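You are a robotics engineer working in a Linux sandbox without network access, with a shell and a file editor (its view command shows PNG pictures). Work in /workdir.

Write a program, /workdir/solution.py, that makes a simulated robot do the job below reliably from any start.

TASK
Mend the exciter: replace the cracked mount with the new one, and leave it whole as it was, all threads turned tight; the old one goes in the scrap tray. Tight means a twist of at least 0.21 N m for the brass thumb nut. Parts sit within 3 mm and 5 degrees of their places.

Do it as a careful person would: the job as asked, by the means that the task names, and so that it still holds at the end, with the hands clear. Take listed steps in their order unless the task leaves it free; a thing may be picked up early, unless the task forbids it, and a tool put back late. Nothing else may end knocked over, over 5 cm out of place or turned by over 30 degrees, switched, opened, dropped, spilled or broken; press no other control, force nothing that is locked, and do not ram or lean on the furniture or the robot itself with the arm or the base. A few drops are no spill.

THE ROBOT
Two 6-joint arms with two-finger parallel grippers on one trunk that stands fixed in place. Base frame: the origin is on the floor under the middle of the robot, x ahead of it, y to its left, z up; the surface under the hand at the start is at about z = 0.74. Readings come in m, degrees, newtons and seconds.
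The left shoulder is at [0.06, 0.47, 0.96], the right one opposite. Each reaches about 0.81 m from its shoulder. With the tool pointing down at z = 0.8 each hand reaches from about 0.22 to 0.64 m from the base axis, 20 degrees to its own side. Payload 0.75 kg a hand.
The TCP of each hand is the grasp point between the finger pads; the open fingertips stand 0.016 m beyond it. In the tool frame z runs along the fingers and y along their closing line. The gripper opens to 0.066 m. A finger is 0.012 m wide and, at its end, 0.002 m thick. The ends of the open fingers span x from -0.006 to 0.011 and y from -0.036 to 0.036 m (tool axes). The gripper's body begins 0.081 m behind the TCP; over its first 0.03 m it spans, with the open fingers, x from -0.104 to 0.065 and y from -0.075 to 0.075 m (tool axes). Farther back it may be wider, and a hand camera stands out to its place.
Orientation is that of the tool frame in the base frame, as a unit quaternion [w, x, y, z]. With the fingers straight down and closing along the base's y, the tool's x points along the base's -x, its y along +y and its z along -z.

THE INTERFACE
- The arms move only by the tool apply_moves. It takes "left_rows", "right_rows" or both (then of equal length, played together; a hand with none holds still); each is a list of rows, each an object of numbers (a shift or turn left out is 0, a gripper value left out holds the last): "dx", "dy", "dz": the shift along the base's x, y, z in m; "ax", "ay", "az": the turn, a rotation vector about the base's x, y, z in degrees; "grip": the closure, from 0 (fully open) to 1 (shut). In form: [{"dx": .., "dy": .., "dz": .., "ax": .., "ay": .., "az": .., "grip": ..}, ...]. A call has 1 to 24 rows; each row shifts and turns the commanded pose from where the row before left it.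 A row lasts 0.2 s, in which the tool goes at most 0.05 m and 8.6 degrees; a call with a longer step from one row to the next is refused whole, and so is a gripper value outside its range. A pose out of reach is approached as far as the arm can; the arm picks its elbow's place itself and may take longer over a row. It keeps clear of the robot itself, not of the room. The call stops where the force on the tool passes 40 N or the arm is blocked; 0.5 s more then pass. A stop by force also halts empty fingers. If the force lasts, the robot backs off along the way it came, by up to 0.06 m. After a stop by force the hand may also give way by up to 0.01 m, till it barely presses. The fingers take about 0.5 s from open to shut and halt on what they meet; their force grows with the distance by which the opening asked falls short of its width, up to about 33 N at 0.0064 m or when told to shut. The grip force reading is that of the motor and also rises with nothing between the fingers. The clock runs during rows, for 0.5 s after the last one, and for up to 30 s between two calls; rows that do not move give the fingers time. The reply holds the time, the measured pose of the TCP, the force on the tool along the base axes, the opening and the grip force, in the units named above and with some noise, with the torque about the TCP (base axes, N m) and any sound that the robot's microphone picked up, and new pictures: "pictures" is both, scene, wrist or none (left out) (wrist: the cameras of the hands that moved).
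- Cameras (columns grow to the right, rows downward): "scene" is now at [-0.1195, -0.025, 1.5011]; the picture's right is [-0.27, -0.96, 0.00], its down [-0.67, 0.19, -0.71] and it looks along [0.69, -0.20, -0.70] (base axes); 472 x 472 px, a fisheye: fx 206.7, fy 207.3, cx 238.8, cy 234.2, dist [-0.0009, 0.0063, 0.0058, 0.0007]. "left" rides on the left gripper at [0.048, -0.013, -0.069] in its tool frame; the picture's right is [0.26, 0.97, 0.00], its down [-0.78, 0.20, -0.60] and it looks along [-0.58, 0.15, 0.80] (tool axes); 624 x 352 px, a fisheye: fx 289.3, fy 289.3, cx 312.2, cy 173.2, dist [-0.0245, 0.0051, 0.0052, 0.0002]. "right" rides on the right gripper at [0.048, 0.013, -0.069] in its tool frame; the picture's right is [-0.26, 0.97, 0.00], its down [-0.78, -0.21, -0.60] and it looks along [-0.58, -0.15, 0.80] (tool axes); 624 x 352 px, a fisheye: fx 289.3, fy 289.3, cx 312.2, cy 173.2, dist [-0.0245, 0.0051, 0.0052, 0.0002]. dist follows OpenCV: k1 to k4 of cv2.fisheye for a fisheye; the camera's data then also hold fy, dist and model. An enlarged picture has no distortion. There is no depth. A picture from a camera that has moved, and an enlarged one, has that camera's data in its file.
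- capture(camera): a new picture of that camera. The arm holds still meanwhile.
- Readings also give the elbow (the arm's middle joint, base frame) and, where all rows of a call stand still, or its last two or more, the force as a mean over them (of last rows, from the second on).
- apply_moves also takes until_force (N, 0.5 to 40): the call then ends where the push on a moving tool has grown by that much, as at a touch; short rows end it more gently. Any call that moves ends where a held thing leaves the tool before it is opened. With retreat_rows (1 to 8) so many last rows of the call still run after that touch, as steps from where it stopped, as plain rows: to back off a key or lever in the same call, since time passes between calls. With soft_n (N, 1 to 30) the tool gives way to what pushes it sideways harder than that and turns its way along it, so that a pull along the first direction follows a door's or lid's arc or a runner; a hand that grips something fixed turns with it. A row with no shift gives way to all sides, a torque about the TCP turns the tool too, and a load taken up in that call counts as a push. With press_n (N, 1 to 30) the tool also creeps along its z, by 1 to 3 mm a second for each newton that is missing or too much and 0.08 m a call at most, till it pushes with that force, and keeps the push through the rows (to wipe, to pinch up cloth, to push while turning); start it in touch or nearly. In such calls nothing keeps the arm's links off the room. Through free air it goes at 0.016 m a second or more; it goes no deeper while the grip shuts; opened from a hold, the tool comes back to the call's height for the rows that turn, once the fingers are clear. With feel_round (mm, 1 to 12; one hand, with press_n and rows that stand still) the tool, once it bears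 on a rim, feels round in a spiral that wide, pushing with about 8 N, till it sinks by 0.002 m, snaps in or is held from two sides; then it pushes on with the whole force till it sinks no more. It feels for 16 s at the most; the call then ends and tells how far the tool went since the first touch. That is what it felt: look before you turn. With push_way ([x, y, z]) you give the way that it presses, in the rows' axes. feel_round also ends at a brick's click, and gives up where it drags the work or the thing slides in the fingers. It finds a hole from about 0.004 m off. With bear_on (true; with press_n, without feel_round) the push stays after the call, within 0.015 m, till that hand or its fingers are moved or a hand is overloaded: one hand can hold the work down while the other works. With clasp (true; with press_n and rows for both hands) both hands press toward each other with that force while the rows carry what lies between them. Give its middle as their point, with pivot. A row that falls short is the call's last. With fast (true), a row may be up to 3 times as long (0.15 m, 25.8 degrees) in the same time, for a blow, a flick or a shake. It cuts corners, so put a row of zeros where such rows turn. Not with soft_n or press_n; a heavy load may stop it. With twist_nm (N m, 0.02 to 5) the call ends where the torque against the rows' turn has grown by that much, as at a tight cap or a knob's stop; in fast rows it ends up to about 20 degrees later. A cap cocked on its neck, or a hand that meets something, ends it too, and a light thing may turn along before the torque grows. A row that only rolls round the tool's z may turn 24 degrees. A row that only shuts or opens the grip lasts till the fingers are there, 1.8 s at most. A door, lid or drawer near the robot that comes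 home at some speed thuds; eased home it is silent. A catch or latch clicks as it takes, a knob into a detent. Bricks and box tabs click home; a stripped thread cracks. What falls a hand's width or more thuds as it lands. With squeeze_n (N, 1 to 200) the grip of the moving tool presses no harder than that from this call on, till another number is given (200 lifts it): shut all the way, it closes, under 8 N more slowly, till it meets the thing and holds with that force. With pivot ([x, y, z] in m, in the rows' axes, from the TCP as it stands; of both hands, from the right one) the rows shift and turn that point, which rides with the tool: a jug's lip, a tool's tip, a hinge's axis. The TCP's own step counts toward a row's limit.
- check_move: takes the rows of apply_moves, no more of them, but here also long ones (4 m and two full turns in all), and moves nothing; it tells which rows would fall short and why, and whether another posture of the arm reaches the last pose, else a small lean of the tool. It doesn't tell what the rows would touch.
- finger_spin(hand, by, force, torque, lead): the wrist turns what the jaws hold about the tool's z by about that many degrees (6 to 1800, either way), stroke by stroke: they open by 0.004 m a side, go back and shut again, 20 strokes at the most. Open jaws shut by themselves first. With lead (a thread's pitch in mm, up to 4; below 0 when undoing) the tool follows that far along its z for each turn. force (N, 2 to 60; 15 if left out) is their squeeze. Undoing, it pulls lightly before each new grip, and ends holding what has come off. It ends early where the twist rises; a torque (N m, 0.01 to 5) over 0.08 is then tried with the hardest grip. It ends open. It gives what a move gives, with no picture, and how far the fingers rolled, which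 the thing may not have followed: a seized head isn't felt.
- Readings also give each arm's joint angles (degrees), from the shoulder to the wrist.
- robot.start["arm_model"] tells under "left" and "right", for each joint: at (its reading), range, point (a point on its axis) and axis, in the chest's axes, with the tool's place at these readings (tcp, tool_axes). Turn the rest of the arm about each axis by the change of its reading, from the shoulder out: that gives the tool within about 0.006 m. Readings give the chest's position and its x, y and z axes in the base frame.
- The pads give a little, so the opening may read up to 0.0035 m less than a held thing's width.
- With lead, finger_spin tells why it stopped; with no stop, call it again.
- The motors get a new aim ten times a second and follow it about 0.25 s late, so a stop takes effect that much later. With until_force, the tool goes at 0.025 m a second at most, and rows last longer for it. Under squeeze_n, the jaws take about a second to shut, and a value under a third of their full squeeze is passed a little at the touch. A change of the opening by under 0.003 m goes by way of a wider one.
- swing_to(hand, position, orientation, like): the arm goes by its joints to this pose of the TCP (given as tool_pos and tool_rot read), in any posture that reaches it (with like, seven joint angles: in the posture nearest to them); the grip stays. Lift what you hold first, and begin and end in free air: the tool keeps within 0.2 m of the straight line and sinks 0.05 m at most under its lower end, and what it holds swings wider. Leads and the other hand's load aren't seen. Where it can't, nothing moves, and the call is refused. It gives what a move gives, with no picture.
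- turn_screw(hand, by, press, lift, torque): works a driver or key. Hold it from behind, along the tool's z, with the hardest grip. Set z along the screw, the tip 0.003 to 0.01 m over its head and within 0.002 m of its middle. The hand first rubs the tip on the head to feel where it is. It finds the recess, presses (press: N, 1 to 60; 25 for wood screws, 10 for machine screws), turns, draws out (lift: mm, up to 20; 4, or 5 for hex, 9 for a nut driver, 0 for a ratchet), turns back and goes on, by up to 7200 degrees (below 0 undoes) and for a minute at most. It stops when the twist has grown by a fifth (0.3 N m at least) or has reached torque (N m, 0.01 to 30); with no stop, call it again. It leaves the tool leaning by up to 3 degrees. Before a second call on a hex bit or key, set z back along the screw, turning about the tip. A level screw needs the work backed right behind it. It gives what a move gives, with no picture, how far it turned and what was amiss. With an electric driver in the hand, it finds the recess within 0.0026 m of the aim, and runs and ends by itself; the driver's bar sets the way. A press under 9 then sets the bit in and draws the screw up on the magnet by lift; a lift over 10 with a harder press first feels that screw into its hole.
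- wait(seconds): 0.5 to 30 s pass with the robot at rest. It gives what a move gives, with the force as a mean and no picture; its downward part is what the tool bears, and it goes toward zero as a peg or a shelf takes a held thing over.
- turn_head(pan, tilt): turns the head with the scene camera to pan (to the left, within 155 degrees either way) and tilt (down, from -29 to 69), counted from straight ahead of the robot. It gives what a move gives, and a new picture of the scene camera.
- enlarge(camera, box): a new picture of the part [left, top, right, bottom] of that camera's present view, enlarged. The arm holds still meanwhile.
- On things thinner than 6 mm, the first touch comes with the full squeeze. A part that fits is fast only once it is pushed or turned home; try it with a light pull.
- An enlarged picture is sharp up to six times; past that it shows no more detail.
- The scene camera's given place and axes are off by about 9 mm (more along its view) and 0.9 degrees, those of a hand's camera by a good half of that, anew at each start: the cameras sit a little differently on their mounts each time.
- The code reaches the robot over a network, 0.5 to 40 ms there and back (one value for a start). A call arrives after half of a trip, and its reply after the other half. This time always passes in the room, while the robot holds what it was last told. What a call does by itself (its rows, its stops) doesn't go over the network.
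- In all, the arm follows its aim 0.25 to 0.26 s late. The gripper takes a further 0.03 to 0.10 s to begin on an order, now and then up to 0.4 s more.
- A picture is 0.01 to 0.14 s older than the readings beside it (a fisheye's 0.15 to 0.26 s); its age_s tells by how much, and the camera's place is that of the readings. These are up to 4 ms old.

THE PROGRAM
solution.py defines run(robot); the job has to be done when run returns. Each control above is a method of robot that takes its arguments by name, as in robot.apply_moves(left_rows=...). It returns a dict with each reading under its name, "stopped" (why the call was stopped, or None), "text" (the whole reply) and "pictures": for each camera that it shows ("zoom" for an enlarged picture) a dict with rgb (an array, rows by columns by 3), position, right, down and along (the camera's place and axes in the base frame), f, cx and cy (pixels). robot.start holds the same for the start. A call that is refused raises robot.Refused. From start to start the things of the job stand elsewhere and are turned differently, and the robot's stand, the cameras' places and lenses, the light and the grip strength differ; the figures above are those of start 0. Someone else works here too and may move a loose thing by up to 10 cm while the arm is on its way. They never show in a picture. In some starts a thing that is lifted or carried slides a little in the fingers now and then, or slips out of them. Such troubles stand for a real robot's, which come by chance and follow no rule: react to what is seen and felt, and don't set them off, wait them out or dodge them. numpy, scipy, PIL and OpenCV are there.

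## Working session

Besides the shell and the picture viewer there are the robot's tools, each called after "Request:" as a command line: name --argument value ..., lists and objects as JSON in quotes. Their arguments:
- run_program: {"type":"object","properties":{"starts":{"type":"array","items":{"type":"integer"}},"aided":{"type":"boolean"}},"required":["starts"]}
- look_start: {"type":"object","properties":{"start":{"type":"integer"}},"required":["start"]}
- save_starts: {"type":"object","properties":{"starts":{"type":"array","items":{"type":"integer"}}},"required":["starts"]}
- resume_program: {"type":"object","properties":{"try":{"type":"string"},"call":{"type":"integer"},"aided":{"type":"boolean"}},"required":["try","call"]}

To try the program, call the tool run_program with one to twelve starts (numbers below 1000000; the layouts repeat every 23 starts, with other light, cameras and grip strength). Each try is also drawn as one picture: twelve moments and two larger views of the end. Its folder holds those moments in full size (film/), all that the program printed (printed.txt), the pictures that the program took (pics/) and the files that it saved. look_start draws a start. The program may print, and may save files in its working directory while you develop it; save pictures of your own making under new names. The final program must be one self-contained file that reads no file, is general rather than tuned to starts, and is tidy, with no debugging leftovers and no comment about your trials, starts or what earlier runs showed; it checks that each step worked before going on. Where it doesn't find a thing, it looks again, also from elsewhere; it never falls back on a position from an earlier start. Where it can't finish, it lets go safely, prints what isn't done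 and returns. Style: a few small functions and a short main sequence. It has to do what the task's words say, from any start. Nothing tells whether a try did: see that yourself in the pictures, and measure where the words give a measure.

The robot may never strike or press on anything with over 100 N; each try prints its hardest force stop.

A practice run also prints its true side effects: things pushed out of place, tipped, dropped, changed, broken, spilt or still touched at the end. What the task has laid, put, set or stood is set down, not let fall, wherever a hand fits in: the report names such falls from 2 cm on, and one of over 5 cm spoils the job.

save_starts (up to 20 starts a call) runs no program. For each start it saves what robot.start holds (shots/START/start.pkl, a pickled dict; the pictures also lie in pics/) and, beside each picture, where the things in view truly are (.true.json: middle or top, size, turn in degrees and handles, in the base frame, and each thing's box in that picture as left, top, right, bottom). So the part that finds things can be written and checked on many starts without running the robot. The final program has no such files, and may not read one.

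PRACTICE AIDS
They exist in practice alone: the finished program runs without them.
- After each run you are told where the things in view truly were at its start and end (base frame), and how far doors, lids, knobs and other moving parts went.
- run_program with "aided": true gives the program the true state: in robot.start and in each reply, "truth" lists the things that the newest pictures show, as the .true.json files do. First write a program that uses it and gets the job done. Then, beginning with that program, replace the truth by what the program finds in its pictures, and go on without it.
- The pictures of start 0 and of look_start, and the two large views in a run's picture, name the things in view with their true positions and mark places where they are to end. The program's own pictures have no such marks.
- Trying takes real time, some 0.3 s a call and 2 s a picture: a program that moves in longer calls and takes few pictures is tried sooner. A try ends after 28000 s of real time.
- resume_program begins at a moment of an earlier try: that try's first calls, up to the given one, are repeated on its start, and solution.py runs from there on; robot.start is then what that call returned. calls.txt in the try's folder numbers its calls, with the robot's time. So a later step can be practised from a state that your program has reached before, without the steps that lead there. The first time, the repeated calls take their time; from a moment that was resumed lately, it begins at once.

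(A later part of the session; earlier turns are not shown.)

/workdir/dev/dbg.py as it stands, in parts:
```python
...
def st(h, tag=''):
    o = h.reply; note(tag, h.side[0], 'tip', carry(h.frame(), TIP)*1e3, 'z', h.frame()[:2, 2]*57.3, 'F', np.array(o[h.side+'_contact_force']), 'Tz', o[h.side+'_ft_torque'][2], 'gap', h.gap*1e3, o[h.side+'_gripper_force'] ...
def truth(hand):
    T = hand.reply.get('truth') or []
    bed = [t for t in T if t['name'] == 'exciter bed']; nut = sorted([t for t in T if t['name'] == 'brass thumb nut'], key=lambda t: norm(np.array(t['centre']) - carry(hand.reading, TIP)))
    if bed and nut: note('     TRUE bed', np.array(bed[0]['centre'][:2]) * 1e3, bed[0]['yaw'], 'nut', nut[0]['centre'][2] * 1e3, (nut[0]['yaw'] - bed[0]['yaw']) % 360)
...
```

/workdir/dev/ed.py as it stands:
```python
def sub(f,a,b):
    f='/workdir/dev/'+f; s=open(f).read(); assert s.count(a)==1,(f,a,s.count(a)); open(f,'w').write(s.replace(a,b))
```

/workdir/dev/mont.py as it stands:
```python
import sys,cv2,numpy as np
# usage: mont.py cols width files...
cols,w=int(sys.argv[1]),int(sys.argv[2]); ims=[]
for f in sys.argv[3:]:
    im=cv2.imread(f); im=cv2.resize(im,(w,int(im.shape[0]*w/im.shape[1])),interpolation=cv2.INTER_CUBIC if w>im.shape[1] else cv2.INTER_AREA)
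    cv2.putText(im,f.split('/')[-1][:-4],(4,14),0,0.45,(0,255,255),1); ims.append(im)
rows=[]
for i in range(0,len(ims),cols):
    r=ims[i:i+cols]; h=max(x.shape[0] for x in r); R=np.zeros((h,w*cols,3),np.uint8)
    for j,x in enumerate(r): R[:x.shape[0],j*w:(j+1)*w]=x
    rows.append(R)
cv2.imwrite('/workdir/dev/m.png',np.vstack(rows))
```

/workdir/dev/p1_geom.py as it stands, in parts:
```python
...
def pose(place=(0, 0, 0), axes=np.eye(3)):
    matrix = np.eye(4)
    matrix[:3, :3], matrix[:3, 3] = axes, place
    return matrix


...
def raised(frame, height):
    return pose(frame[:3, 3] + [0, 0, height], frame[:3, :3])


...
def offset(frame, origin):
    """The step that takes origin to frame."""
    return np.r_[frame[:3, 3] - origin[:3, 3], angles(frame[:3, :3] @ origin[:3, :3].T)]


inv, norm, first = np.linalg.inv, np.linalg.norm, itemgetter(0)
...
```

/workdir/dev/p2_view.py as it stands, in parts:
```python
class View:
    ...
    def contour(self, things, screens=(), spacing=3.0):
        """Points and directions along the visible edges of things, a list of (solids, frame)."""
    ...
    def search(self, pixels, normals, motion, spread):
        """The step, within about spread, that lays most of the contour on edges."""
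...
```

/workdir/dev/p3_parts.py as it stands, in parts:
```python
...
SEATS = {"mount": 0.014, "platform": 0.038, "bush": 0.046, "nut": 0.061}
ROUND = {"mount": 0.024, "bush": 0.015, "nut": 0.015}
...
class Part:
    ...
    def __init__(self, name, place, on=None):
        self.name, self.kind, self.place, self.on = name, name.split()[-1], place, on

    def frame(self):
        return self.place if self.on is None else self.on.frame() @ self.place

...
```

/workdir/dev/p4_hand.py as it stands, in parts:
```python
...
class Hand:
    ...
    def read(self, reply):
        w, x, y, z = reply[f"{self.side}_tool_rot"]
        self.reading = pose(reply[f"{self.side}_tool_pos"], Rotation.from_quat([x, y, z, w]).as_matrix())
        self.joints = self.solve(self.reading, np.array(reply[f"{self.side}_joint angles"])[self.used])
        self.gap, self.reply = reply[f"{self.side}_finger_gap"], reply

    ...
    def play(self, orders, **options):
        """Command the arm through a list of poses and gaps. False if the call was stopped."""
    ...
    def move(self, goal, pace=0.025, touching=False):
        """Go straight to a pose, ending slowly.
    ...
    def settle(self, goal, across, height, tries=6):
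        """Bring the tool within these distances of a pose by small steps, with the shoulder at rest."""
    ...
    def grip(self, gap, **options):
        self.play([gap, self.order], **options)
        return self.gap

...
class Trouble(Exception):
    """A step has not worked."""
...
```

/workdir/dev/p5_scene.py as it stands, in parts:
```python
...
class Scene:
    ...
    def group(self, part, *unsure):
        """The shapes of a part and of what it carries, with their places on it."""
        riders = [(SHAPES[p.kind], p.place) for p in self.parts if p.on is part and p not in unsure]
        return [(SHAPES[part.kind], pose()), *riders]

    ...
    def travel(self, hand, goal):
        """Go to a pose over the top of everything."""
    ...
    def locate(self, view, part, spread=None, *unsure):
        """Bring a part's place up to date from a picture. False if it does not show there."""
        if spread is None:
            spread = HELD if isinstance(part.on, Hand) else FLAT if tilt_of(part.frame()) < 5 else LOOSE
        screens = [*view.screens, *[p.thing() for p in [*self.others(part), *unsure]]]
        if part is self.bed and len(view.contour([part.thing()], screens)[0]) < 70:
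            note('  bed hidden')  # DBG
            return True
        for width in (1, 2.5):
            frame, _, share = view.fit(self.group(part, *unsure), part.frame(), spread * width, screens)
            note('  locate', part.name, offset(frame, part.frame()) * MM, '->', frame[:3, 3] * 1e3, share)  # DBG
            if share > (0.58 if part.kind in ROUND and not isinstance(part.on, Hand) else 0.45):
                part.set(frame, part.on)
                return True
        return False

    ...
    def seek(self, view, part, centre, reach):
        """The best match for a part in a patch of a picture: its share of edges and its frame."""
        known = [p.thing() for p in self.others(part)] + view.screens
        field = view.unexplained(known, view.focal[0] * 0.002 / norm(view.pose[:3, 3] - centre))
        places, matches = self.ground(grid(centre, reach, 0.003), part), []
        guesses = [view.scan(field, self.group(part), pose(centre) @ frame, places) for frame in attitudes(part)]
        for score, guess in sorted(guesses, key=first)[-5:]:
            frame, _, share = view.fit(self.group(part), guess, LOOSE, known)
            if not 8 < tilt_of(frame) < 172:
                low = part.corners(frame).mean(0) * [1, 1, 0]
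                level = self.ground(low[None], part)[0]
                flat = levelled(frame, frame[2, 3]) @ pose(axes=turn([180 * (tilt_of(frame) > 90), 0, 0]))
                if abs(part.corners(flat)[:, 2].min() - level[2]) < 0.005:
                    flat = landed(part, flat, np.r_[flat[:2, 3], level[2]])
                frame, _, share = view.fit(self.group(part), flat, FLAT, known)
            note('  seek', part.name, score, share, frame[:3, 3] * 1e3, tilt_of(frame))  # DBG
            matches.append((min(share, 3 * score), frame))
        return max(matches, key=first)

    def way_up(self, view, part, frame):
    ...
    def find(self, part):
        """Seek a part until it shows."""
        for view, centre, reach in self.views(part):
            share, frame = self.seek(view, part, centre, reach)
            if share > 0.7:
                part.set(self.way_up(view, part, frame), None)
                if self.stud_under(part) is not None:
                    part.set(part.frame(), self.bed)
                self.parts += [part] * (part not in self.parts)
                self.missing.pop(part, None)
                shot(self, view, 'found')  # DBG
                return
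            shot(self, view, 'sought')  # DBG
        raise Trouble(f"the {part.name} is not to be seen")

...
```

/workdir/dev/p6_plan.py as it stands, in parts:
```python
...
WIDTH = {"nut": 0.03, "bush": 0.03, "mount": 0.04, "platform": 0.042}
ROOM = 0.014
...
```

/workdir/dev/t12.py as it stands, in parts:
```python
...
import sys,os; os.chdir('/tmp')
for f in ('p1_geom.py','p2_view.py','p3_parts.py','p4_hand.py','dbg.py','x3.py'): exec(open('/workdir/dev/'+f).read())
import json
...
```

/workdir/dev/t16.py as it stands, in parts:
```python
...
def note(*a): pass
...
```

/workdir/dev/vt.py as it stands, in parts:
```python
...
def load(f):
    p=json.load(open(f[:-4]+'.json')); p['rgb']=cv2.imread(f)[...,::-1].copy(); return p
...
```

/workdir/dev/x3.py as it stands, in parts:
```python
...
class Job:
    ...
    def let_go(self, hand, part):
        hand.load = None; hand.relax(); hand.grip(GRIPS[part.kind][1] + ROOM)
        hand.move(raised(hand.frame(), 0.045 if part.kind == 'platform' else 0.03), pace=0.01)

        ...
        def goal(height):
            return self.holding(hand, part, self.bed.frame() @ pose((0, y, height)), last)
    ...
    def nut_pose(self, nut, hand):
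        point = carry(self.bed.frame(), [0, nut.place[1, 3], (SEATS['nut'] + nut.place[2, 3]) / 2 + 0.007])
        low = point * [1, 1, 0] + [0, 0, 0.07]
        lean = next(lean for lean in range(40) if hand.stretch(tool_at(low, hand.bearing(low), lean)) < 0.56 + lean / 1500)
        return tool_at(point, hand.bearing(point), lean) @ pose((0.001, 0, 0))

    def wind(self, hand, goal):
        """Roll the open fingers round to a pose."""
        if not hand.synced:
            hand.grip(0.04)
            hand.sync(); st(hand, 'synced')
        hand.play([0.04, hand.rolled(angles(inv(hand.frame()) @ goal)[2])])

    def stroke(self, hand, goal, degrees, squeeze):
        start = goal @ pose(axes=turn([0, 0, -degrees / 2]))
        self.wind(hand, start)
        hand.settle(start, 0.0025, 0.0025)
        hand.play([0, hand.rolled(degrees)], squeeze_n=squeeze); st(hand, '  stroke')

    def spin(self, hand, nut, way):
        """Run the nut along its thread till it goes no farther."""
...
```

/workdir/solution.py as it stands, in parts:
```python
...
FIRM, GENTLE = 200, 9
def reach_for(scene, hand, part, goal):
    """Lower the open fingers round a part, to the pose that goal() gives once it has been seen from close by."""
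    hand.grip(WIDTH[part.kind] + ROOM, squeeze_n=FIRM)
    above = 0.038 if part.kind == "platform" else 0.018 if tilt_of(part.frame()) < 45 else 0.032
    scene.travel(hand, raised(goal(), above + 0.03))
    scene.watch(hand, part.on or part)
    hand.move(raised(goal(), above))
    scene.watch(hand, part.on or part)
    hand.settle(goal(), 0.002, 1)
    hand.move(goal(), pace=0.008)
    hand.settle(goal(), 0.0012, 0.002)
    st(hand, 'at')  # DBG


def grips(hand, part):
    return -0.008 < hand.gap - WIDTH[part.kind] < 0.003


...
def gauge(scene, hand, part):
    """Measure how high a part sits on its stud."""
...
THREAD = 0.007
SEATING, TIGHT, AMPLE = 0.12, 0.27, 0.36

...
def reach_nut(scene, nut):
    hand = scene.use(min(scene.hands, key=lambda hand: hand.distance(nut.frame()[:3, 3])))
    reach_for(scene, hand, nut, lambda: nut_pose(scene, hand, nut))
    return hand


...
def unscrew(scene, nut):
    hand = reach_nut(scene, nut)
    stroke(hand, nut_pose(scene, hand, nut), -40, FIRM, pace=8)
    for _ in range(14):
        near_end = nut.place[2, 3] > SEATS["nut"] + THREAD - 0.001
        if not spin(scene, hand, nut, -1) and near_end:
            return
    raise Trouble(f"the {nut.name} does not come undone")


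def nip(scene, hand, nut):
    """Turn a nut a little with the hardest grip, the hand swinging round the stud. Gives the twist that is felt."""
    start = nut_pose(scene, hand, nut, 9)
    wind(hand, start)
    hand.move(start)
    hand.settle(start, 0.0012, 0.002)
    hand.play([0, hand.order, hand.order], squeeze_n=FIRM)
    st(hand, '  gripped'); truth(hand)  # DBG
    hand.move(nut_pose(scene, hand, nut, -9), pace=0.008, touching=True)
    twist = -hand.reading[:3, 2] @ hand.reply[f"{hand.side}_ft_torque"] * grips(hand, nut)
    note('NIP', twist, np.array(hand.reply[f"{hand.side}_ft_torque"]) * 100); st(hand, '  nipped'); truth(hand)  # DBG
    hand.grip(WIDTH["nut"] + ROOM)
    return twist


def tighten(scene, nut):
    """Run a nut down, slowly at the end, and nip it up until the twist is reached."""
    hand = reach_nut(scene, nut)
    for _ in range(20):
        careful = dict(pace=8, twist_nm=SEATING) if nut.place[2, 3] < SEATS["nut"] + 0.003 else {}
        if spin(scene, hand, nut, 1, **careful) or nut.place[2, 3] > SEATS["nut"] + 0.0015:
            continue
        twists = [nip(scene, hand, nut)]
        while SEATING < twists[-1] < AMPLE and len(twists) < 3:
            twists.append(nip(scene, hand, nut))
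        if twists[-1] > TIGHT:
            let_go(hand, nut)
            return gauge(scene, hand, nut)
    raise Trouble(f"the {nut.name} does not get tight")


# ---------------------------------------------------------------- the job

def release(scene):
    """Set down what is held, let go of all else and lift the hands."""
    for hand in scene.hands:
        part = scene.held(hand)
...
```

```bash
cd /workdir/runs; awk '/STEP 18/{f=1} f' 035_start10/notes.txt | grep -v -e '  shot' | sed -n '75,135p' | cut -c1-200; cd 035_start13; python ../../dev/mont.py 2 624 s032* s033* s035* s036*
```

```text
     TRUE bed [552.0 151.0] -90.00 nut 824.00 279.00
   settle 0 [0.0 0.2 -1.4 0.7 1.6 1.5]
  stroke l tip [3.4 -78.6 71.7] z [15.1 -13.0] F [-8.4 5.5 0.4] Tz 0.01 gap 28.80 11.50 q6 -33.1 t 1485.9 
     TRUE bed [552.0 151.0] -90.00 nut 824.00 220.00
   settle 0 [0.1 0.8 -1.8 1.0 1.5 0.9]
  stroke l tip [3.1 -78.1 72.7] z [14.9 -12.8] F [-9.9 6.9 0.5] Tz -0.05 gap 28.30 9.90 q6 -33.8 t 1490.8 
     TRUE bed [552.0 151.0] -90.00 nut 824.00 173.00
   settle 0 [0.4 0.3 -1.1 1.1 1.4 0.5]
  stroke l tip [3.1 -78.6 71.5] z [15.0 -12.9] F [-9.4 6.2 0.4] Tz 0.05 gap 30.50 11.30 q6 -32.8 t 1495.2 
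     TRUE bed [552.0 151.0] -90.00 nut 823.00 106.00
  locate bed [0.1 0.3 -0.0 0.0 0.0 -0.1] -> [5.0 -1.2 0.8] 0.73
look left [0.0 0.0 0.0 -0.1 0.1 -0.0] 0.73
  locate bed [-0.0 -0.0 0.0 -0.0 0.0 0.0] -> [4.9 -1.2 0.8] 0.73
  locate right nut [0.1 0.1 -1.4 0.0 0.1 -0.0] -> [3.4 -79.2 63.8] 0.75
  GAUGE right nut 2.10
   settle 0 [-0.1 0.5 -2.5 1.2 1.4 0.1]
  stroke l tip [3.2 -78.9 72.7] z [14.9 -13.0] F [0.2 -2.1 1.5] Tz 0.05 gap 28.40 12.80 q6 -32.0 t 1504.7 
     TRUE bed [552.0 151.0] -90.00 nut 823.00 41.00
   settle 2 [0.1 0.4 -1.5 1.2 1.4 -0.1]
  stroke l tip [3.8 -80.7 73.5] z [15.0 -13.5] F [5.6 -5.9 0.4] Tz 0.05 gap 30.00 11.50 q6 -32.5 t 1513.1 
     TRUE bed [552.0 151.0] -90.00 nut 823.00 339.00
   settle 0 [-0.6 1.3 -2.3 1.4 1.8 1.3]
  stroke l tip [3.1 -80.4 74.7] z [15.0 -13.3] F [-13.3 9.9 -6.3] Tz 0.03 gap 28.40 11.40 q6 -33.3 t 1520.0 
     TRUE bed [552.0 151.0] -90.00 nut 823.00 265.00
   settle 1 [1.0 0.9 1.8 1.6 1.6 0.3]
  stroke l tip [3.3 -77.4 68.3] z [15.2 -13.3] F [-8.9 7.1 -0.4] Tz 0.09 gap 30.40 11.80 q6 -32.2 t 1527.4 
     TRUE bed [552.0 151.0] -90.00 nut 823.00 207.00
   settle 0 [0.3 -0.0 1.8 1.3 2.0 1.2]
  stroke l tip [3.3 -77.4 68.4] z [15.2 -13.3] F [-3.8 3.7 -0.7] Tz 0.05 gap 28.40 11.70 q6 -33.2 t 1535.2 
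     TRUE bed [552.0 151.0] -90.00 nut 822.00 131.00
   settle 0 [0.3 -0.7 2.4 1.2 1.9 1.1]
  stroke l tip [3.3 -76.2 66.9] z [15.3 -13.2] F [0.0 0.1 -0.5] Tz 0.10 gap 28.50 9.60 q6 -33.3 t 1541.3 
     TRUE bed [552.0 151.0] -90.00 nut 822.00 86.00
   settle 0 [0.0 -1.9 2.5 1.1 1.9 1.0]
  stroke l tip [3.3 -77.0 69.2] z [15.0 -13.3] F [0.1 0.6 0.3] Tz 0.04 gap 30.30 10.30 q6 -33.5 t 1548.0 
     TRUE bed [552.0 151.0] -90.00 nut 822.00 24.00
  locate bed [0.4 -0.2 -0.3 0.0 0.0 -0.1] -> [5.3 -1.5 0.6] 0.72
look left [-0.0 -0.0 0.1 -0.0 0.0 0.0] 0.73
  locate bed [-0.0 -0.0 0.0 -0.0 0.0 0.0] -> [5.3 -1.5 0.6] 0.72
  locate right nut [0.1 0.1 -1.4 0.0 0.1 0.0] -> [3.6 -79.4 62.1] 0.79
  GAUGE right nut 0.69
   settle 0 [0.7 -1.3 1.6 1.6 1.8 -0.0]
  stroke l tip [3.0 -77.3 68.8] z [15.2 -13.4] F [1.0 -0.4 -0.3] Tz 0.12 gap 28.30 12.70 q6 -32.1 t 1559.3 
     TRUE bed [552.0 151.0] -90.00 nut 822.00 312.00
   settle 0 [0.6 -0.6 -0.1 1.4 2.1 1.3]
  stroke l tip [2.9 -76.7 68.4] z [15.0 -13.5] F [-9.8 7.7 -0.7] Tz 0.06 gap 28.70 10.60 q6 -34.0 t 1564.8 
     TRUE bed [552.0 151.0] -90.00 nut 822.00 265.00
   settle 0 [-0.3 -1.4 0.4 1.8 2.1 0.3]
  stroke l tip [3.1 -77.1 68.2] z [15.3 -13.5] F [-4.8 3.9 -0.2] Tz 0.04 gap 28.70 9.40 q6 -33.3 t 1570.4 
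     TRUE bed [552.0 151.0] -90.00 nut 821.00 220.00
   settle 0 [0.0 -1.0 -0.2 1.5 2.2 0.6]
  stroke l tip [3.0 -77.7 69.3] z [15.2 -13.8] F [-11.2 8.1 0.3] Tz 0.04 gap 28.40 9.70 q6 -33.7 t 1576.2 
     TRUE bed [552.0 151.0] -90.00 nut 821.00 175.00
   settle 0 [-0.3 -0.6 -1.4 1.7 2.1 0.8]
  stroke l tip [3.0 -78.0 70.5] z [15.2 -13.8] F [-4.3 3.3 -0.4] Tz 0.07 gap 28.60 9.30 q6 -33.8 t 1582.5 
     TRUE bed [552.0 151.0] -90.00 nut 821.00 128.00
   settle 0 [-0.7 -0.8 -1.0 1.7 2.3 0.5]
  stroke l tip [3.0 -79.0 70.5] z [15.3 -14.1] F [4.0 -5.8 1.3] Tz 0.03 gap 30.50 11.60 q6 -33.3 t 1588.2 
     TRUE bed [552.0 151.0] -90.00 nut 821.00 67.00
   settle 0 [-0.7 -1.4 -0.8 1.6 2.5 0.8]
  stroke l tip [2.6 -78.9 70.6] z [15.4 -14.0] F [-10.3 8.3 0.4] Tz 0.10 gap 28.60 12.30 q6 -33.5 t 1594.0 
```

View /workdir/dev/m.png

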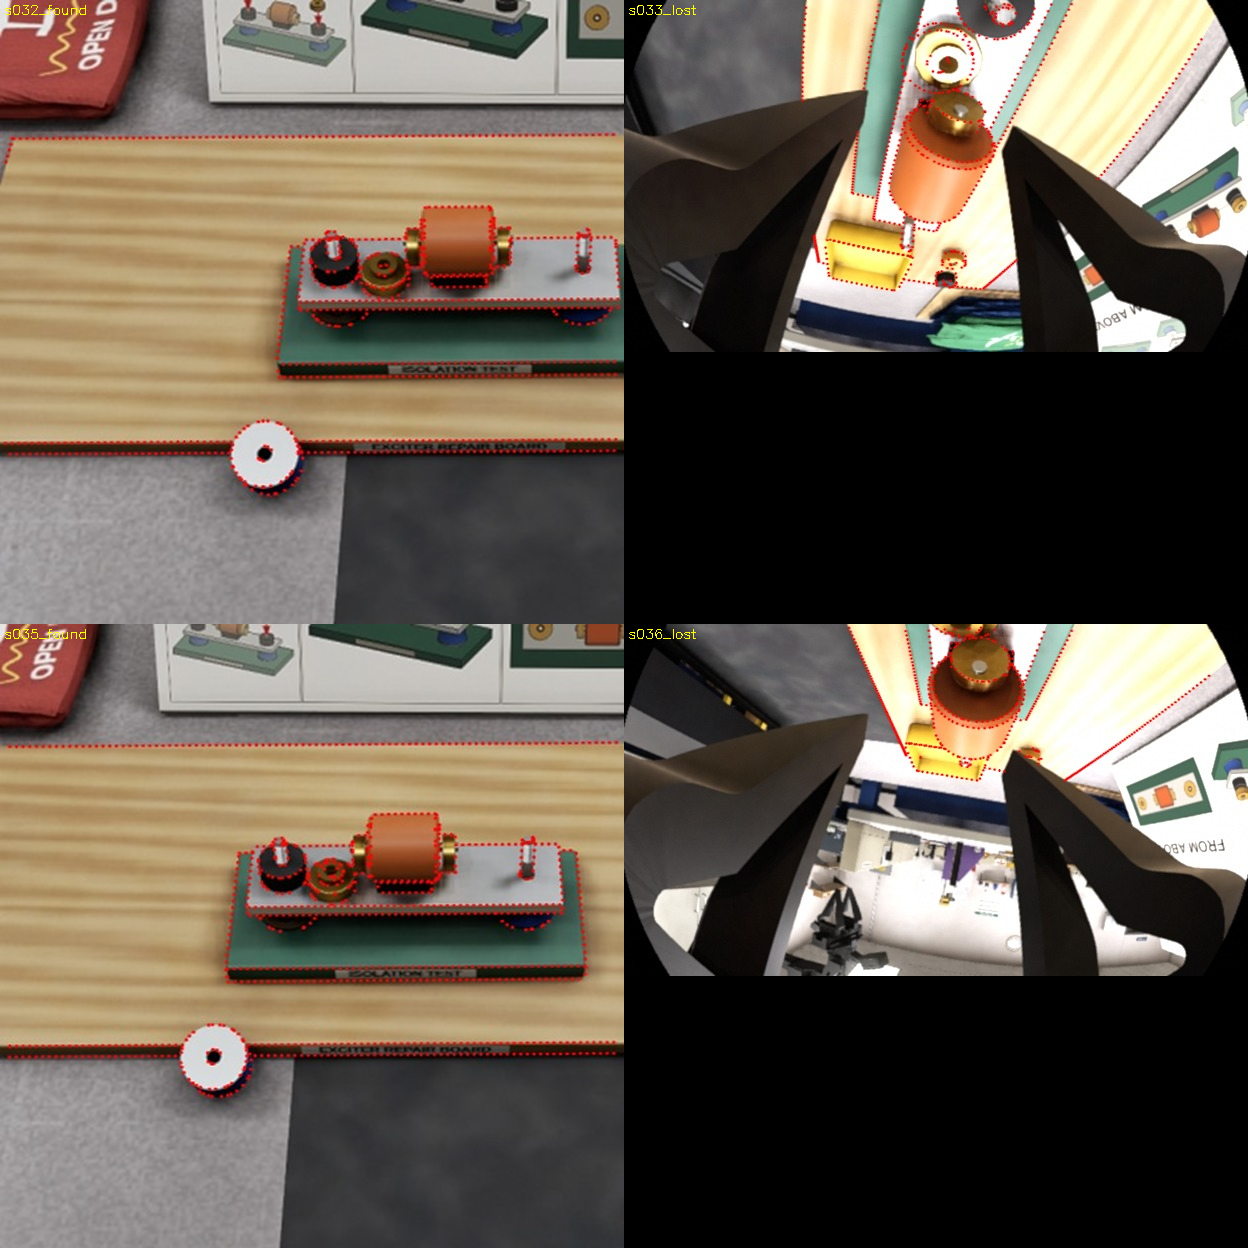

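```bash
cd /workdir/runs; awk '/STEP 18/{f=1} f' 035_start10/notes.txt | grep -v -e '  shot' -e '^look' -e 'locate' | sed -n '125,185p' | cut -c1-230; python - <<'E'
import pickle
L=pickle.load(open('035_start10/log.pkl','rb'))
print(L[-30][2]['truth'])
E
ls 035_start10/pics | tail -30 | tr '\n' ' '
```

```text
  GAUGE right nut -0.93
   mv l - short [-0.0 -0.0 0.0 -0.0 0.1 -0.1] ways [1.0 -1.0] dq [2.9 -6.2] q3 52 sag [-1.6 -0.6 0.1] fr [1.3 0.4 0.3] miss [0.0 0.8 -0.1 0.1 0.1 -0.0] 
   settle 0 [0.0 0.8 -0.1 0.1 0.1 -0.0]
  gripped l tip [2.8 -79.1 67.8] z [16.0 -9.5] F [-12.8 11.7 -0.3] Tz -0.07 gap 28.80 32.90 q6 14.9 t 1620.2 
     TRUE bed [552.0 151.0] -90.00 nut 820.00 290.00
   mv l - short [0.0 -0.0 0.1 -0.1 -0.2 -0.1] ways [1.0 -1.0] dq [-0.4 0.7] q3 52 sag [-1.6 -0.6 0.1] fr [1.3 0.4 0.3] miss [0.3 0.0 -0.3 0.0 -0.2 -0.1] 
NIP 0.04 [-43.0 -8.0 -4.0]
  nipped l tip [2.4 -78.6 68.0] z [12.2 -14.0] F [-15.6 11.6 0.4] Tz -0.04 gap 26.60 32.80 q6 -8.2 t 1623.5 
     TRUE bed [552.0 151.0] -90.00 nut 820.00 288.00
   settle 0 [-0.0 0.2 -0.0 1.9 -1.8 1.3]
STOPPED stopped in row 4 (left hand): the torque grew by the amount asked; the commanded pose is now the measured one
  stroke l tip [0.4 -79.7 66.5] z [12.0 -13.8] F [2.0 -1.0 1.1] Tz 0.01 gap 29.00 10.60 q6 30.4 t 1628.1 ['stopped in row 4 (left hand): the torque grew by the amount asked; the commanded pose is now the measured one']
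     TRUE bed [552.0 151.0] -90.00 nut 820.00 287.00
  GAUGE right nut -1.07
   mv l S short [0.1 0.1 -0.1 -0.6 0.1 0.5] ways [0.0 1.0] dq [-0.1 0.2] q3 51 sag [-1.6 -0.6 0.1] fr [1.3 0.4 0.3] miss [0.7 0.4 -0.1 0.2 -0.4 0.3] 
   settle 0 [0.7 0.4 -0.1 0.2 -0.4 0.3]
  gripped l tip [2.3 -78.9 67.6] z [16.1 -9.5] F [3.3 -1.8 1.2] Tz -0.02 gap 28.70 33.00 q6 14.8 t 1637.7 
     TRUE bed [552.0 151.0] -90.00 nut 820.00 287.00
   mv l - short [-0.1 -0.3 0.6 0.2 -0.4 -0.2] ways [1.0 -1.0] dq [0.2 -0.4] q3 52 sag [-1.6 -0.6 0.1] fr [1.3 0.4 0.3] miss [-0.3 0.7 0.3 -0.2 -0.0 -0.0] 
NIP -0.08 [21.0 27.0 -10.0]
  nipped l tip [2.9 -79.4 67.3] z [12.3 -13.8] F [6.4 -4.2 7.6] Tz -0.10 gap 27.50 33.40 q6 -8.2 t 1640.9 
     TRUE bed [552.0 151.0] -90.00 nut 820.00 285.00
   settle 0 [0.5 -0.3 1.5 1.5 -2.0 1.6]
STOPPED stopped in row 4 (left hand): the torque grew by the amount asked; the commanded pose is now the measured one
  stroke l tip [0.6 -79.5 65.2] z [11.9 -13.8] F [-1.5 1.3 -0.7] Tz -0.05 gap 29.20 10.60 q6 23.4 t 1645.5 ['stopped in row 4 (left hand): the torque grew by the amount asked; the commanded pose is now the measured one']
     TRUE bed [552.0 151.0] -90.00 nut 820.00 285.00
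  GAUGE right nut -1.02
   mv l S short [0.0 -0.1 -0.3 -0.1 0.2 -0.0] ways [0.0 1.0] dq [0.1 0.2] q3 51 sag [-1.6 -0.6 0.1] fr [1.3 0.4 0.3] miss [0.7 -0.6 2.3 -0.2 -0.3 -0.1] 
   settle 1 [0.0 0.2 -1.6 -0.2 -0.4 -0.1]
  gripped l tip [2.6 -79.0 69.2] z [15.8 -9.2] F [-1.4 2.0 0.1] Tz 0.06 gap 28.70 33.30 q6 14.9 t 1656.4 
     TRUE bed [552.0 151.0] -90.00 nut 820.00 285.00
   mv l - short [0.0 -0.1 0.4 -0.1 -0.5 0.1] ways [1.0 -1.0] dq [-0.4 0.9] q3 52 sag [-1.6 -0.6 0.1] fr [1.3 0.4 0.3] miss [0.0 0.1 -1.3 -0.1 -0.1 0.1] 
NIP -0.04 [-13.0 -31.0 1.0]
  nipped l tip [2.7 -79.1 68.9] z [12.2 -13.9] F [-13.9 9.8 1.1] Tz 0.01 gap 28.00 32.80 q6 -8.4 t 1659.6 
     TRUE bed [552.0 151.0] -90.00 nut 820.00 284.00
   settle 0 [-0.2 0.5 -0.4 1.9 -1.7 1.2]
STOPPED stopped in row 10 (left hand): the torque grew by the amount asked; the commanded pose is now the measured one
  stroke l tip [2.8 -78.9 66.4] z [11.8 -14.0] F [-0.5 0.2 1.4] Tz -0.07 gap 28.20 9.50 q6 -18.9 t 1666.5 ['stopped in row 10 (left hand): the torque grew by the amount asked; the commanded pose is now the measured one']
     TRUE bed [552.0 151.0] -90.00 nut 820.00 284.00
  GAUGE right nut -0.94
   mv l S short [0.0 0.1 -0.1 -0.1 -0.0 -0.0] ways [0.0 1.0] dq [-0.1 0.3] q3 51 sag [-1.6 -0.6 0.1] fr [1.3 0.4 0.3] miss [0.2 -0.2 -0.2 -0.2 -0.3 -0.0] 
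   settle 0 [0.2 -0.2 -0.2 -0.2 -0.3 -0.0]
  gripped l tip [2.2 -78.7 67.9] z [15.7 -9.3] F [-8.2 8.5 0.9] Tz 0.00 gap 28.90 32.80 q6 14.9 t 1675.8 
     TRUE bed [552.0 151.0] -90.00 nut 820.00 284.00
   mv l - short [-0.2 -0.0 0.1 0.5 -0.1 -1.0] ways [1.0 -1.0] dq [-0.4 0.9] q3 52 sag [-1.6 -0.6 0.1] fr [1.3 0.4 0.3] miss [0.4 0.3 0.0 -0.2 0.0 -0.6] 
NIP 0.08 [-23.0 -20.0 8.0]
  nipped l tip [2.5 -79.1 67.6] z [12.5 -13.7] F [-15.5 11.0 1.5] Tz 0.08 gap 27.90 32.60 q6 -7.3 t 1679.0 
     TRUE bed [552.0 151.0] -90.00 nut 820.00 282.00
   settle 0 [0.2 0.1 -1.1 1.8 -1.7 1.8]
STOPPED stopped in row 5 (left hand): the torque grew by the amount asked; the commanded pose is now the measured one
  stroke l tip [1.1 -79.5 66.4] z [11.9 -13.7] F [0.2 -0.4 0.1] Tz -0.04 gap 29.80 8.30 q6 21.1 t 1684.2 ['stopped in row 5 (left hand): the torque grew by the amount asked; the commanded pose is now the measured one']
     TRUE bed [552.0 151.0] -90.00 nut 820.00 282.00
  GAUGE right nut -1.01
   mv l S short [0.0 -0.1 -0.2 -0.3 0.0 0.2] ways [0.0 1.0] dq [0.1 0.4] q3 51 sag [-1.6 -0.6 0.1] fr [1.3 0.4 0.3] miss [1.3 0.1 2.0 -0.1 -0.5 0.1] 
   settle 1 [-1.1 -0.3 1.3 -0.1 0.2 -0.3]
  gripped l tip [3.6 -79.4 66.9] z [16.3 -9.4] F [-0.9 0.5 0.4] Tz -0.04 gap 28.90 33.10 q6 15.4 t 1697.0 
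     TRUE bed [552.0 151.0] -90.00 nut 820.00 282.00
   mv l - short [-0.1 -0.4 0.6 0.3 -0.6 -0.5] ways [1.0 -1.0] dq [-0.0 -0.1] q3 52 sag [-1.6 -0.6 0.1] fr [1.3 0.4 0.3] miss [-0.0 -0.1 1.0 -0.3 -0.2 -0.3] 
NIP 0.09 [-8.0 0.0 8.0]
  nipped l tip [2.7 -78.9 67.1] z [12.2 -13.6] F [-9.3 7.5 1.8] Tz 0.08 gap 28.20 33.50 q6 -7.8 t 1700.2 
     TRUE bed [552.0 151.0] -90.00 nut 820.00 281.00
[{'name': 'exciter bed', 'centre': [0.552, 0.151, 0.791], 'size': [0.23, 0.1, 0.079], 'yaw': -90.0, 'tilt': 0, 'foot_top_z': [0.752, 0.831]}, {'name': 'motor platform', 'centre': [0.553, 0.15, 0.817], 'size': [0.2, 0.052, 0.055], 'yaw': -90.0, 'tilt': 0, 'foot_top_z': [0.79, 0.845]}, {'name': 'mount', 'centre': [0.553, 0.228, 0.778], 'size': [0.04, 0.04, 0.024], 'yaw': -58.0, 'tilt': 0, 'foot_top_z': [0.766, 0.79]}, {'name': 'top bush', 'centre': [0.553, 0.228, 0.805], 'size': [0.03, 0.03, 0.015], 'yaw': -92.0, 'tilt': 0, 'foot_top_z': [0.798, 0.813]}, {'name': 'mount', 'centre': [0.552, 0.073, 0.778], 'size': [0.04, 0.04, 0.024], 'yaw': -90.0, 'tilt': 0, 'foot_top_z': [0.766, 0.79]}, {'name': 'top bush', 'centre': [0.552, 0.072, 0.805], 'size': [0.03, 0.03, 0.015], 'yaw': -62.0, 'tilt': 0, 'foot_top_z': [0.798, 0.813]}, {'name': 'brass thumb nut', 'centre': [0.553, 0.229, 0.82], 'size': [0.03, 0.03, 0.015], 'yaw': -179.0, 'tilt': 0, 'foot_top_z': [0.813, 0.828]}, {'name': 'brass thumb nut', 'centre': [0.552, 0.073, 0.82], 'size': [0.03, 0.03, 0.015], 'yaw': -180.0, 'tilt': 0, 'foot_top_z': [0.813, 0.828]}, {'name': 'cracked mount', 'centre': [0.531, -0.093, 0.768], 'size': [0.04, 0.04, 0.024], 'yaw': -179.0, 'tilt': 0, 'foot_top_z': [0.756, 0.78]}, {'name': 'scrap tray', 'top': [0.531, -0.092, 0.756], 'size': [0.106, 0.086], 'yaw': -89.0}, {'name': 'exciter repair board', 'centre': [0.584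, 0.152, 0.746], 'size': [0.66, 0.27, 0.012], 'yaw': -89.0, 'tilt': 0, 'foot_top_z': [0.74, 0.752]}, {'name': 'scrap tray', 'centre': [0.531, -0.092, 0.767], 'size': [0.12, 0.1, 0.03], 'yaw': -89.0, 'tilt': 0, 'foot_top_z': [0.752, 0.782]}, {'name': 'exciter leaflet', 'centre': [0.845, 0.115, 0.873], 'size': [0.42, 0.193, 0.265], 'yaw': -90.0, 'tilt': 0, 'foot_top_z': [0.74, 1.005]}]
783_left.json 783_left.png 803_left.json 803_left.png 820_left.json 820_left.png 828_left.json 828_left.png 839_left.json 839_left.png 850_left.json 850_left.png 862_left.json 862_left.png 874_left.json 874_left.png 886_left.json 886_left.png 898_left.json 898_left.png 912_left.json 912_left.png 926_left.json 926_left.png 948_left.json 948_left.png 971_left.json 971_left.png 992_left.json 992_left.png 
```

```bash
cd /workdir/runs/035_start10; ls s*gauge* | tail -32 | tr '\n' ' '; python ../../dev/mont.py 2 624 $(ls s*gauge* | tail -12 | head -2) $(ls s*gauge* | tail -21 | head -2)
```

```text
s027_gauge.jpg s028_gauge.jpg s029_gauge.jpg s064_gauge.jpg s072_gauge.jpg s080_gauge.jpg s088_gauge.jpg s091_gauge.jpg s092_gauge.jpg s093_gauge.jpg s094_gauge.jpg s095_gauge.jpg s096_gauge.jpg s104_gauge.jpg s112_gauge.jpg s115_gauge.jpg s116_gauge.jpg s117_gauge.jpg s118_gauge.jpg s119_gauge.jpg s120_gauge.jpg s121_gauge.jpg s122_gauge.jpg s123_gauge.jpg s124_gauge.jpg s125_gauge.jpg s126_gauge.jpg s127_gauge.jpg s128_gauge.jpg s129_gauge.jpg s130_gauge.jpg s131_gauge.jpg 
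```

View /workdir/dev/m.png

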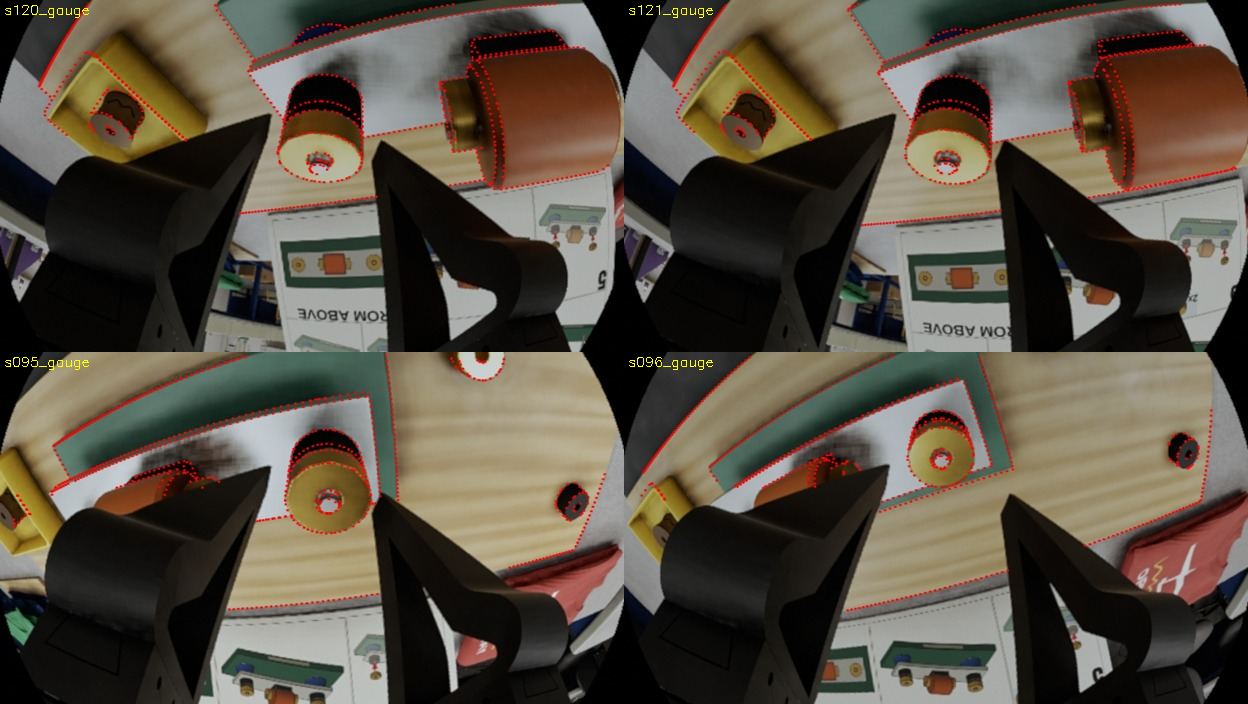

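```bash
cd /workdir/runs; for d in 034_start0 034_start12 034_start3 034_start13 035_start13 035_start10; do echo $d $(stat -c %y $d/ck01.ck | cut -c12-19) $(stat -c %y $d/log.pkl | cut -c12-19) $(stat -c %y $d/film.png | cut -c12-19) $(wc -l < $d/calls.txt); done; python - <<'E'
import re,glob,numpy as np
g=[]
for f in glob.glob('03[45]*/notes.txt'):
    for l in open(f):
        m=re.search(r'^  stroke.* gap (\S+) (\S+) ',l)
        if m and 6<float(m[2])<15: g.append(float(m[1]))
h,e=np.histogram(g,np.arange(26,32,.25)); print([(float(a),int(b)) for a,b in zip(e,h) if b])
E
awk '/STEP 18/{f=1} f' 035_start10/notes.txt | grep -A1 -e gripped -e nipped | grep -v -e '^--' -e '   mv' | sed -E 's/ l tip.*(Tz)/ \1/; s/ +TRUE bed.*nut//' | paste - - - - | cut -c1-200; uptime
```

```text
034_start0 23:28:26 00:04:01 00:00:00 1040
034_start12 23:28:33 23:58:22 00:00:00 869
034_start3 23:28:32 23:54:28 00:00:00 769
034_start13 23:28:32 23:51:53 00:00:00 695
035_start13 00:14:46 00:30:29 00:00:00 358
035_start10 00:14:45 00:48:27 00:00:00 926
[(27.0, 26), (27.25, 90), (27.5, 138), (27.75, 40), (28.0, 67), (28.25, 57), (28.5, 101), (28.75, 37), (29.0, 35), (29.25, 13), (29.5, 23), (29.75, 12), (30.0, 24), (30.25, 13), (30.5, 16)]
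  gripped Tz -0.07 gap 28.80 32.90 q6 14.9 t 1620.2 	 820.00 290.00	  nipped Tz -0.04 gap 26.60 32.80 q6 -8.2 t 1623.5 	 820.00 288.00
  gripped Tz -0.02 gap 28.70 33.00 q6 14.8 t 1637.7 	 820.00 287.00	  nipped Tz -0.10 gap 27.50 33.40 q6 -8.2 t 1640.9 	 820.00 285.00
  gripped Tz 0.06 gap 28.70 33.30 q6 14.9 t 1656.4 	 820.00 285.00	  nipped Tz 0.01 gap 28.00 32.80 q6 -8.4 t 1659.6 	 820.00 284.00
  gripped Tz 0.00 gap 28.90 32.80 q6 14.9 t 1675.8 	 820.00 284.00	  nipped Tz 0.08 gap 27.90 32.60 q6 -7.3 t 1679.0 	 820.00 282.00
  gripped Tz -0.04 gap 28.90 33.10 q6 15.4 t 1697.0 	 820.00 282.00	  nipped Tz 0.08 gap 28.20 33.50 q6 -7.8 t 1700.2 	 820.00 281.00
  gripped Tz 0.03 gap 28.70 33.00 q6 14.6 t 1718.5 	 820.00 281.00	  nipped Tz 0.10 gap 28.00 33.10 q6 -7.6 t 1721.8 	 820.00 281.00
  gripped Tz 0.05 gap 28.60 32.90 q6 14.6 t 1739.7 	 820.00 281.00	  nipped Tz 0.06 gap 28.40 32.90 q6 -7.6 t 1742.7 	 820.00 280.00
  gripped Tz 0.03 gap 28.70 33.40 q6 14.8 t 1760.0 	 820.00 280.00	  nipped Tz 0.09 gap 28.30 32.80 q6 -8.1 t 1763.2 	 820.00 279.00
  gripped Tz 0.23 gap 28.30 32.60 q6 14.7 t 1787.5 	 820.00 274.00	  nipped Tz 0.21 gap 28.70 33.00 q6 -7.7 t 1790.7 	 820.00 273.00
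  gripped Tz 0.07 gap 28.20 33.00 q6 15.5 t 1796.6 	 820.00 273.00	  nipped Tz 0.23 gap 28.90 33.20 q6 -7.3 t 1799.8 	 820.00 273.00
  gripped Tz 0.04 gap 28.00 33.10 q6 15.2 t 1805.6 	 820.00 273.00	  nipped Tz 0.27 gap 28.90 33.20 q6 -7.5 t 1808.8 	 820.00 272.00
  gripped Tz 0.09 gap 28.10 33.00 q6 14.9 t 1824.6 	 820.00 272.00	  nipped Tz 0.25 gap 28.90 33.30 q6 -7.2 t 1827.8 	 820.00 271.00
  gripped Tz 0.02 gap 27.80 33.10 q6 15.4 t 1833.6 	 820.00 271.00	  nipped Tz 0.15 gap 28.70 32.70 q6 -7.3 t 1836.8 	 820.00 271.00
  gripped Tz 0.03 gap 28.10 32.90 q6 15.3 t 1844.0 	 820.00 271.00	  nipped Tz 0.25 gap 29.00 33.00 q6 -6.9 t 1847.2 	 820.00 270.00
  gripped Tz 0.12 gap 28.00 32.70 q6 14.9 t 1863.0 	 820.00 270.00	  nipped Tz 0.30 gap 28.80 32.90 q6 -7.3 t 1866.2 	 820.00 269.00
  gripped Tz 0.07 gap 27.40 33.10 q6 14.9 t 1871.9 	 820.00 269.00	  nipped Tz 0.28 gap 28.90 33.10 q6 -7.2 t 1875.1 	 820.00 269.00
  gripped Tz 0.11 gap 27.50 32.80 q6 14.2 t 1883.3 	 820.00 269.00	  nipped Tz 0.34 gap 29.00 33.00 q6 -6.4 t 1886.2 	 820.00 268.00
 00:53:29 up  7:37,  0 users,  load average: 0.05, 0.09, 0.24
```

```bash
cd /workdir/dev
python - <<'E'
from ed import sub
s=open('p7_work.py').read()
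a=s.index('def nip('); b=s.index('# ---------------------------------------------------------------- the job')
s=s[:a]+'''def nip(scene, hand, nut):
    """Turn a nut on step by step with the hardest grip, the hand swinging round the stud. Gives the greatest twist.

    The fingers slip over the nut's corners, so the swing is long enough to meet a flat.
    """
    start, twist = nut_pose(scene, hand, nut, 20), 0
    wind(hand, start)
    hand.move(start)
    hand.settle(start, 0.0012, 0.002)
    hand.play([0, hand.order, hand.order], squeeze_n=FIRM)
    st(hand, '  gripped'); truth(hand)  # DBG
    for swing in range(15, -21, -5):
        if twist < AMPLE and grips(hand, nut):
            hand.move(nut_pose(scene, hand, nut, swing), pace=0.008, touching=True)
            twist = max(twist, -hand.reading[:3, 2] @ hand.reply[f"{hand.side}_ft_torque"])
            st(hand, '  nipped %.2f' % (-hand.reading[:3, 2] @ hand.reply[f"{hand.side}_ft_torque"])); truth(hand)  # DBG
    note('NIP', twist)  # DBG
    hand.grip(WIDTH["nut"] + ROOM)
    return twist


def tighten(scene, nut):
    """Run a nut down, slowly at the end, and nip it up until the twist is ample, or is twice enough."""
    hand, twist = reach_nut(scene, nut), 0
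    for _ in range(20):
        careful = dict(pace=8, twist_nm=SEATING) if nut.place[2, 3] < SEATS["nut"] + 0.003 else {}
        if spin(scene, hand, nut, 1, **careful) or nut.place[2, 3] > SEATS["nut"] + 0.0015:
            continue
        twist, before = nip(scene, hand, nut), twist
        if twist > AMPLE or min(twist, before) > TIGHT:
            let_go(hand, nut)
            return gauge(scene, hand, nut)
    raise Trouble(f"the {nut.name} does not get tight")


'''+s[b:]
open('p7_work.py','w').write(s)
sub('p7_work.py','SEATING, TIGHT, AMPLE = 0.12, 0.27, 0.36','SEATING, TIGHT, AMPLE = 0.12, 0.26, 0.33')
sub('p7_work.py','nut), -40, FIRM, pace=8)','nut), -50, FIRM, pace=8)')
sub('p7_work.py','scene.travel(hand, raised(goal(), above + 0.03))','scene.travel(hand, raised(goal(), above) @ pose((0, 0, -0.03)))')
sub('p3_parts.py','''name.split()[-1], place, on
''','''name.split()[-1], place, on
        self.faint = False
''')
sub('p5_scene.py','''            if share > (0.58 if part.kind in ROUND and not isinstance(part.on, Hand) else 0.45):''',
'''            if share > (0.35 if part.faint else 0.58 if part.kind in ROUND and not isinstance(part.on, Hand) else 0.45):''')
sub('p5_scene.py','''            matches.append((min(share, 3 * score), frame))
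        return max(matches, key=first)
''','''            edges = len(view.contour([(solids, frame @ place) for solids, place in self.group(part)], known)[0])
            matches.append(((share - 0.45) * edges, min(share, 3 * score), frame))
        return max(matches, key=first)[1:]
''')
sub('p5_scene.py','''        """The best match for a part in a patch of a picture: its share of edges and its frame."""''',
'''        """The match for a part that explains most edges in a patch of a picture: its share of edges and its frame."""''')
sub('p5_scene.py','''        """Seek a part until it shows."""''','''        """Seek a part until it shows. One that turns up where it was lost only shows faintly there."""''')
sub('p5_scene.py','''            if share > 0.7:
''','''            if share > 0.67:
                part.faint = part.place is not None and norm(offset(frame, part.frame())[:2]) < 0.008
''')
E
grep -h "seek" ../runs/03[045]*/notes.txt | awk '{print $2,$3,$4,$5}' | sed 's/^tray \(.*\) \(.*\) .*/tray - \1 \2/' | awk '{k=$1" "$2; if ($4>0.6) print}' | sort | uniq -c | sort -k2,3 -k5n | awk '{printf "%s ",$0} END{print ""}' | tr -s ' ' | cut -c1-2500
```

```text
 1 bed 0.13 0.25 [-11.9 1 bed 0.13 0.32 [29.2 1 bed 0.13 0.40 [2.5 1 bed 0.13 0.44 [2.8 1 bed 0.14 0.19 [25.8 1 bed 0.14 0.20 [25.0 1 bed 0.14 0.35 [2.5 1 bed 0.14 0.46 [3.3 1 bed 0.15 0.20 [32.9 1 bed 0.15 0.33 [11.7 1 bed 0.15 0.37 [-4.9 1 bed 0.15 0.40 [3.2 1 bed 0.15 0.42 [3.2 1 bed 0.15 0.44 [3.1 1 bed 0.15 0.45 [2.4 1 bed 0.16 0.27 [-20.1 1 bed 0.16 0.44 [2.7 1 bed 0.17 0.25 [26.1 1 bed 0.17 0.37 [-3.1 1 bed 0.17 0.40 [2.5 1 bed 0.17 0.41 [3.2 1 bed 0.17 0.45 [2.7 1 bed 0.18 0.29 [7.8 1 bed 0.18 0.31 [-8.1 1 bed 0.18 0.44 [3.1 1 bed 0.18 0.47 [2.4 1 bed 0.18 0.48 [2.6 1 bed 0.18 0.49 [2.6 1 bed 0.18 0.76 [2.7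 1 bed 0.18 0.78 [2.6 1 bed 0.19 0.40 [3.2 1 bed 0.19 0.44 [2.2 1 bed 0.19 0.46 [3.3 1 bed 0.19 0.47 [3.3 1 bed 0.19 0.77 [2.6 1 bed 0.19 0.77 [2.7 1 bed 0.19 0.78 [2.6 1 bed 0.19 0.79 [2.5 1 bed 0.20 0.44 [2.7 1 bed 0.20 0.45 [2.7 1 bed 0.20 0.76 [2.7 2 bed 0.20 0.78 [2.5 1 bed 0.21 0.45 [2.7 1 bed 0.21 0.47 [2.5 1 bed 0.21 0.78 [2.5 1 bed 0.21 0.78 [2.6 1 bed 0.21 0.78 [2.7 1 bed 0.21 0.79 [2.6 1 bed 0.22 0.36 [2.6 1 bed 0.22 0.78 [2.5 1 bed 0.22 0.78 [2.6 2 bed 0.22 0.79 [2.5 1 bed 0.23 0.78 [2.6 1 bed 0.24 0.44 [3.1 1 bed 0.25 0.41 [3.2 1 bed 0.25 0.45 [2.5 1 bed 0.26 0.44 [2.7 1 bed 0.26 0.46 [2.5 1 bed 0.26 0.49 [2.6 1 bed 0.26 0.79 [2.6 1 bed 0.27 0.77 [2.7 1 bed 0.28 0.76 [2.7 1 bed 0.29 0.78 [2.5 1 bed 0.29 0.78 [2.6 1 bed 0.29 0.79 [2.5 1 bed 0.29 0.79 [2.6 2 bed 0.29 0.78 [2.7 1 bed 0.30 0.48 [2.4 2 bed 0.30 0.78 [2.6 2 bed 0.30 0.78 [2.8 1 bed 0.31 0.47 [2.5 1 bed 0.31 0.75 [2.7 1 bed 0.31 0.77 [2.6 1 bed 0.31 0.78 [2.5 1 bed 0.31 0.78 [2.6 1 bed 0.32 0.79 [2.5 1 bed 0.43 0.77 [2.5 1 bed 0.43 0.77 [2.6 1 bed 0.43 0.77 [2.8 1 bed 0.43 0.78 [2.7 1 bed 0.43 0.79 [2.6 1 bed 0.44 0.79 [2.5 2 bed 0.44 0.78 [2.6 1 bed 0.45 0.76 [2.7 1 left nut 0.33 0.61 1 left nut 0.33 0.62 1 left nut 0.34 0.62 2 left nut 0.34 0.63 2 left nut 0.34 0.64 1 left nut 0.33 0.65 1 left nut 0.34 0.65 1 left nut 0.26 0.67 1 left nut 0.34 0.67 1 left nut 0.42 0.67 1 left nut 0.26 0.68 1 left nut 0.42 0.69 1 left nut 0.36 0.71 1 left nut 0.19 0.72 1 left nut 0.39 0.72 1 left nut 0.22 0.74 1 left nut 0.42 0.75 1 left nut 0.17 0.76 1 left nut 0.26 0.76 1 left nut 0.42 0.76 3 left nut 0.42 0.77 1 left nut 0.20 0.78 1 left nut 0.42 0.79 2 left nut 0.39 0.79 1 left nut 0.37 0.80 1 left nut 0.39 0.80 1 left nut 0.41 0.80 3 left nut 0.39 0.81 1 left nut 0.39 0.82 1 left nut 0.24 0.83 1 left nut 0.44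 0.84 1 left nut 0.42 0.86 1 new mount 0.37 0.61 1 new mount 0.37 0.65 1 new 
```

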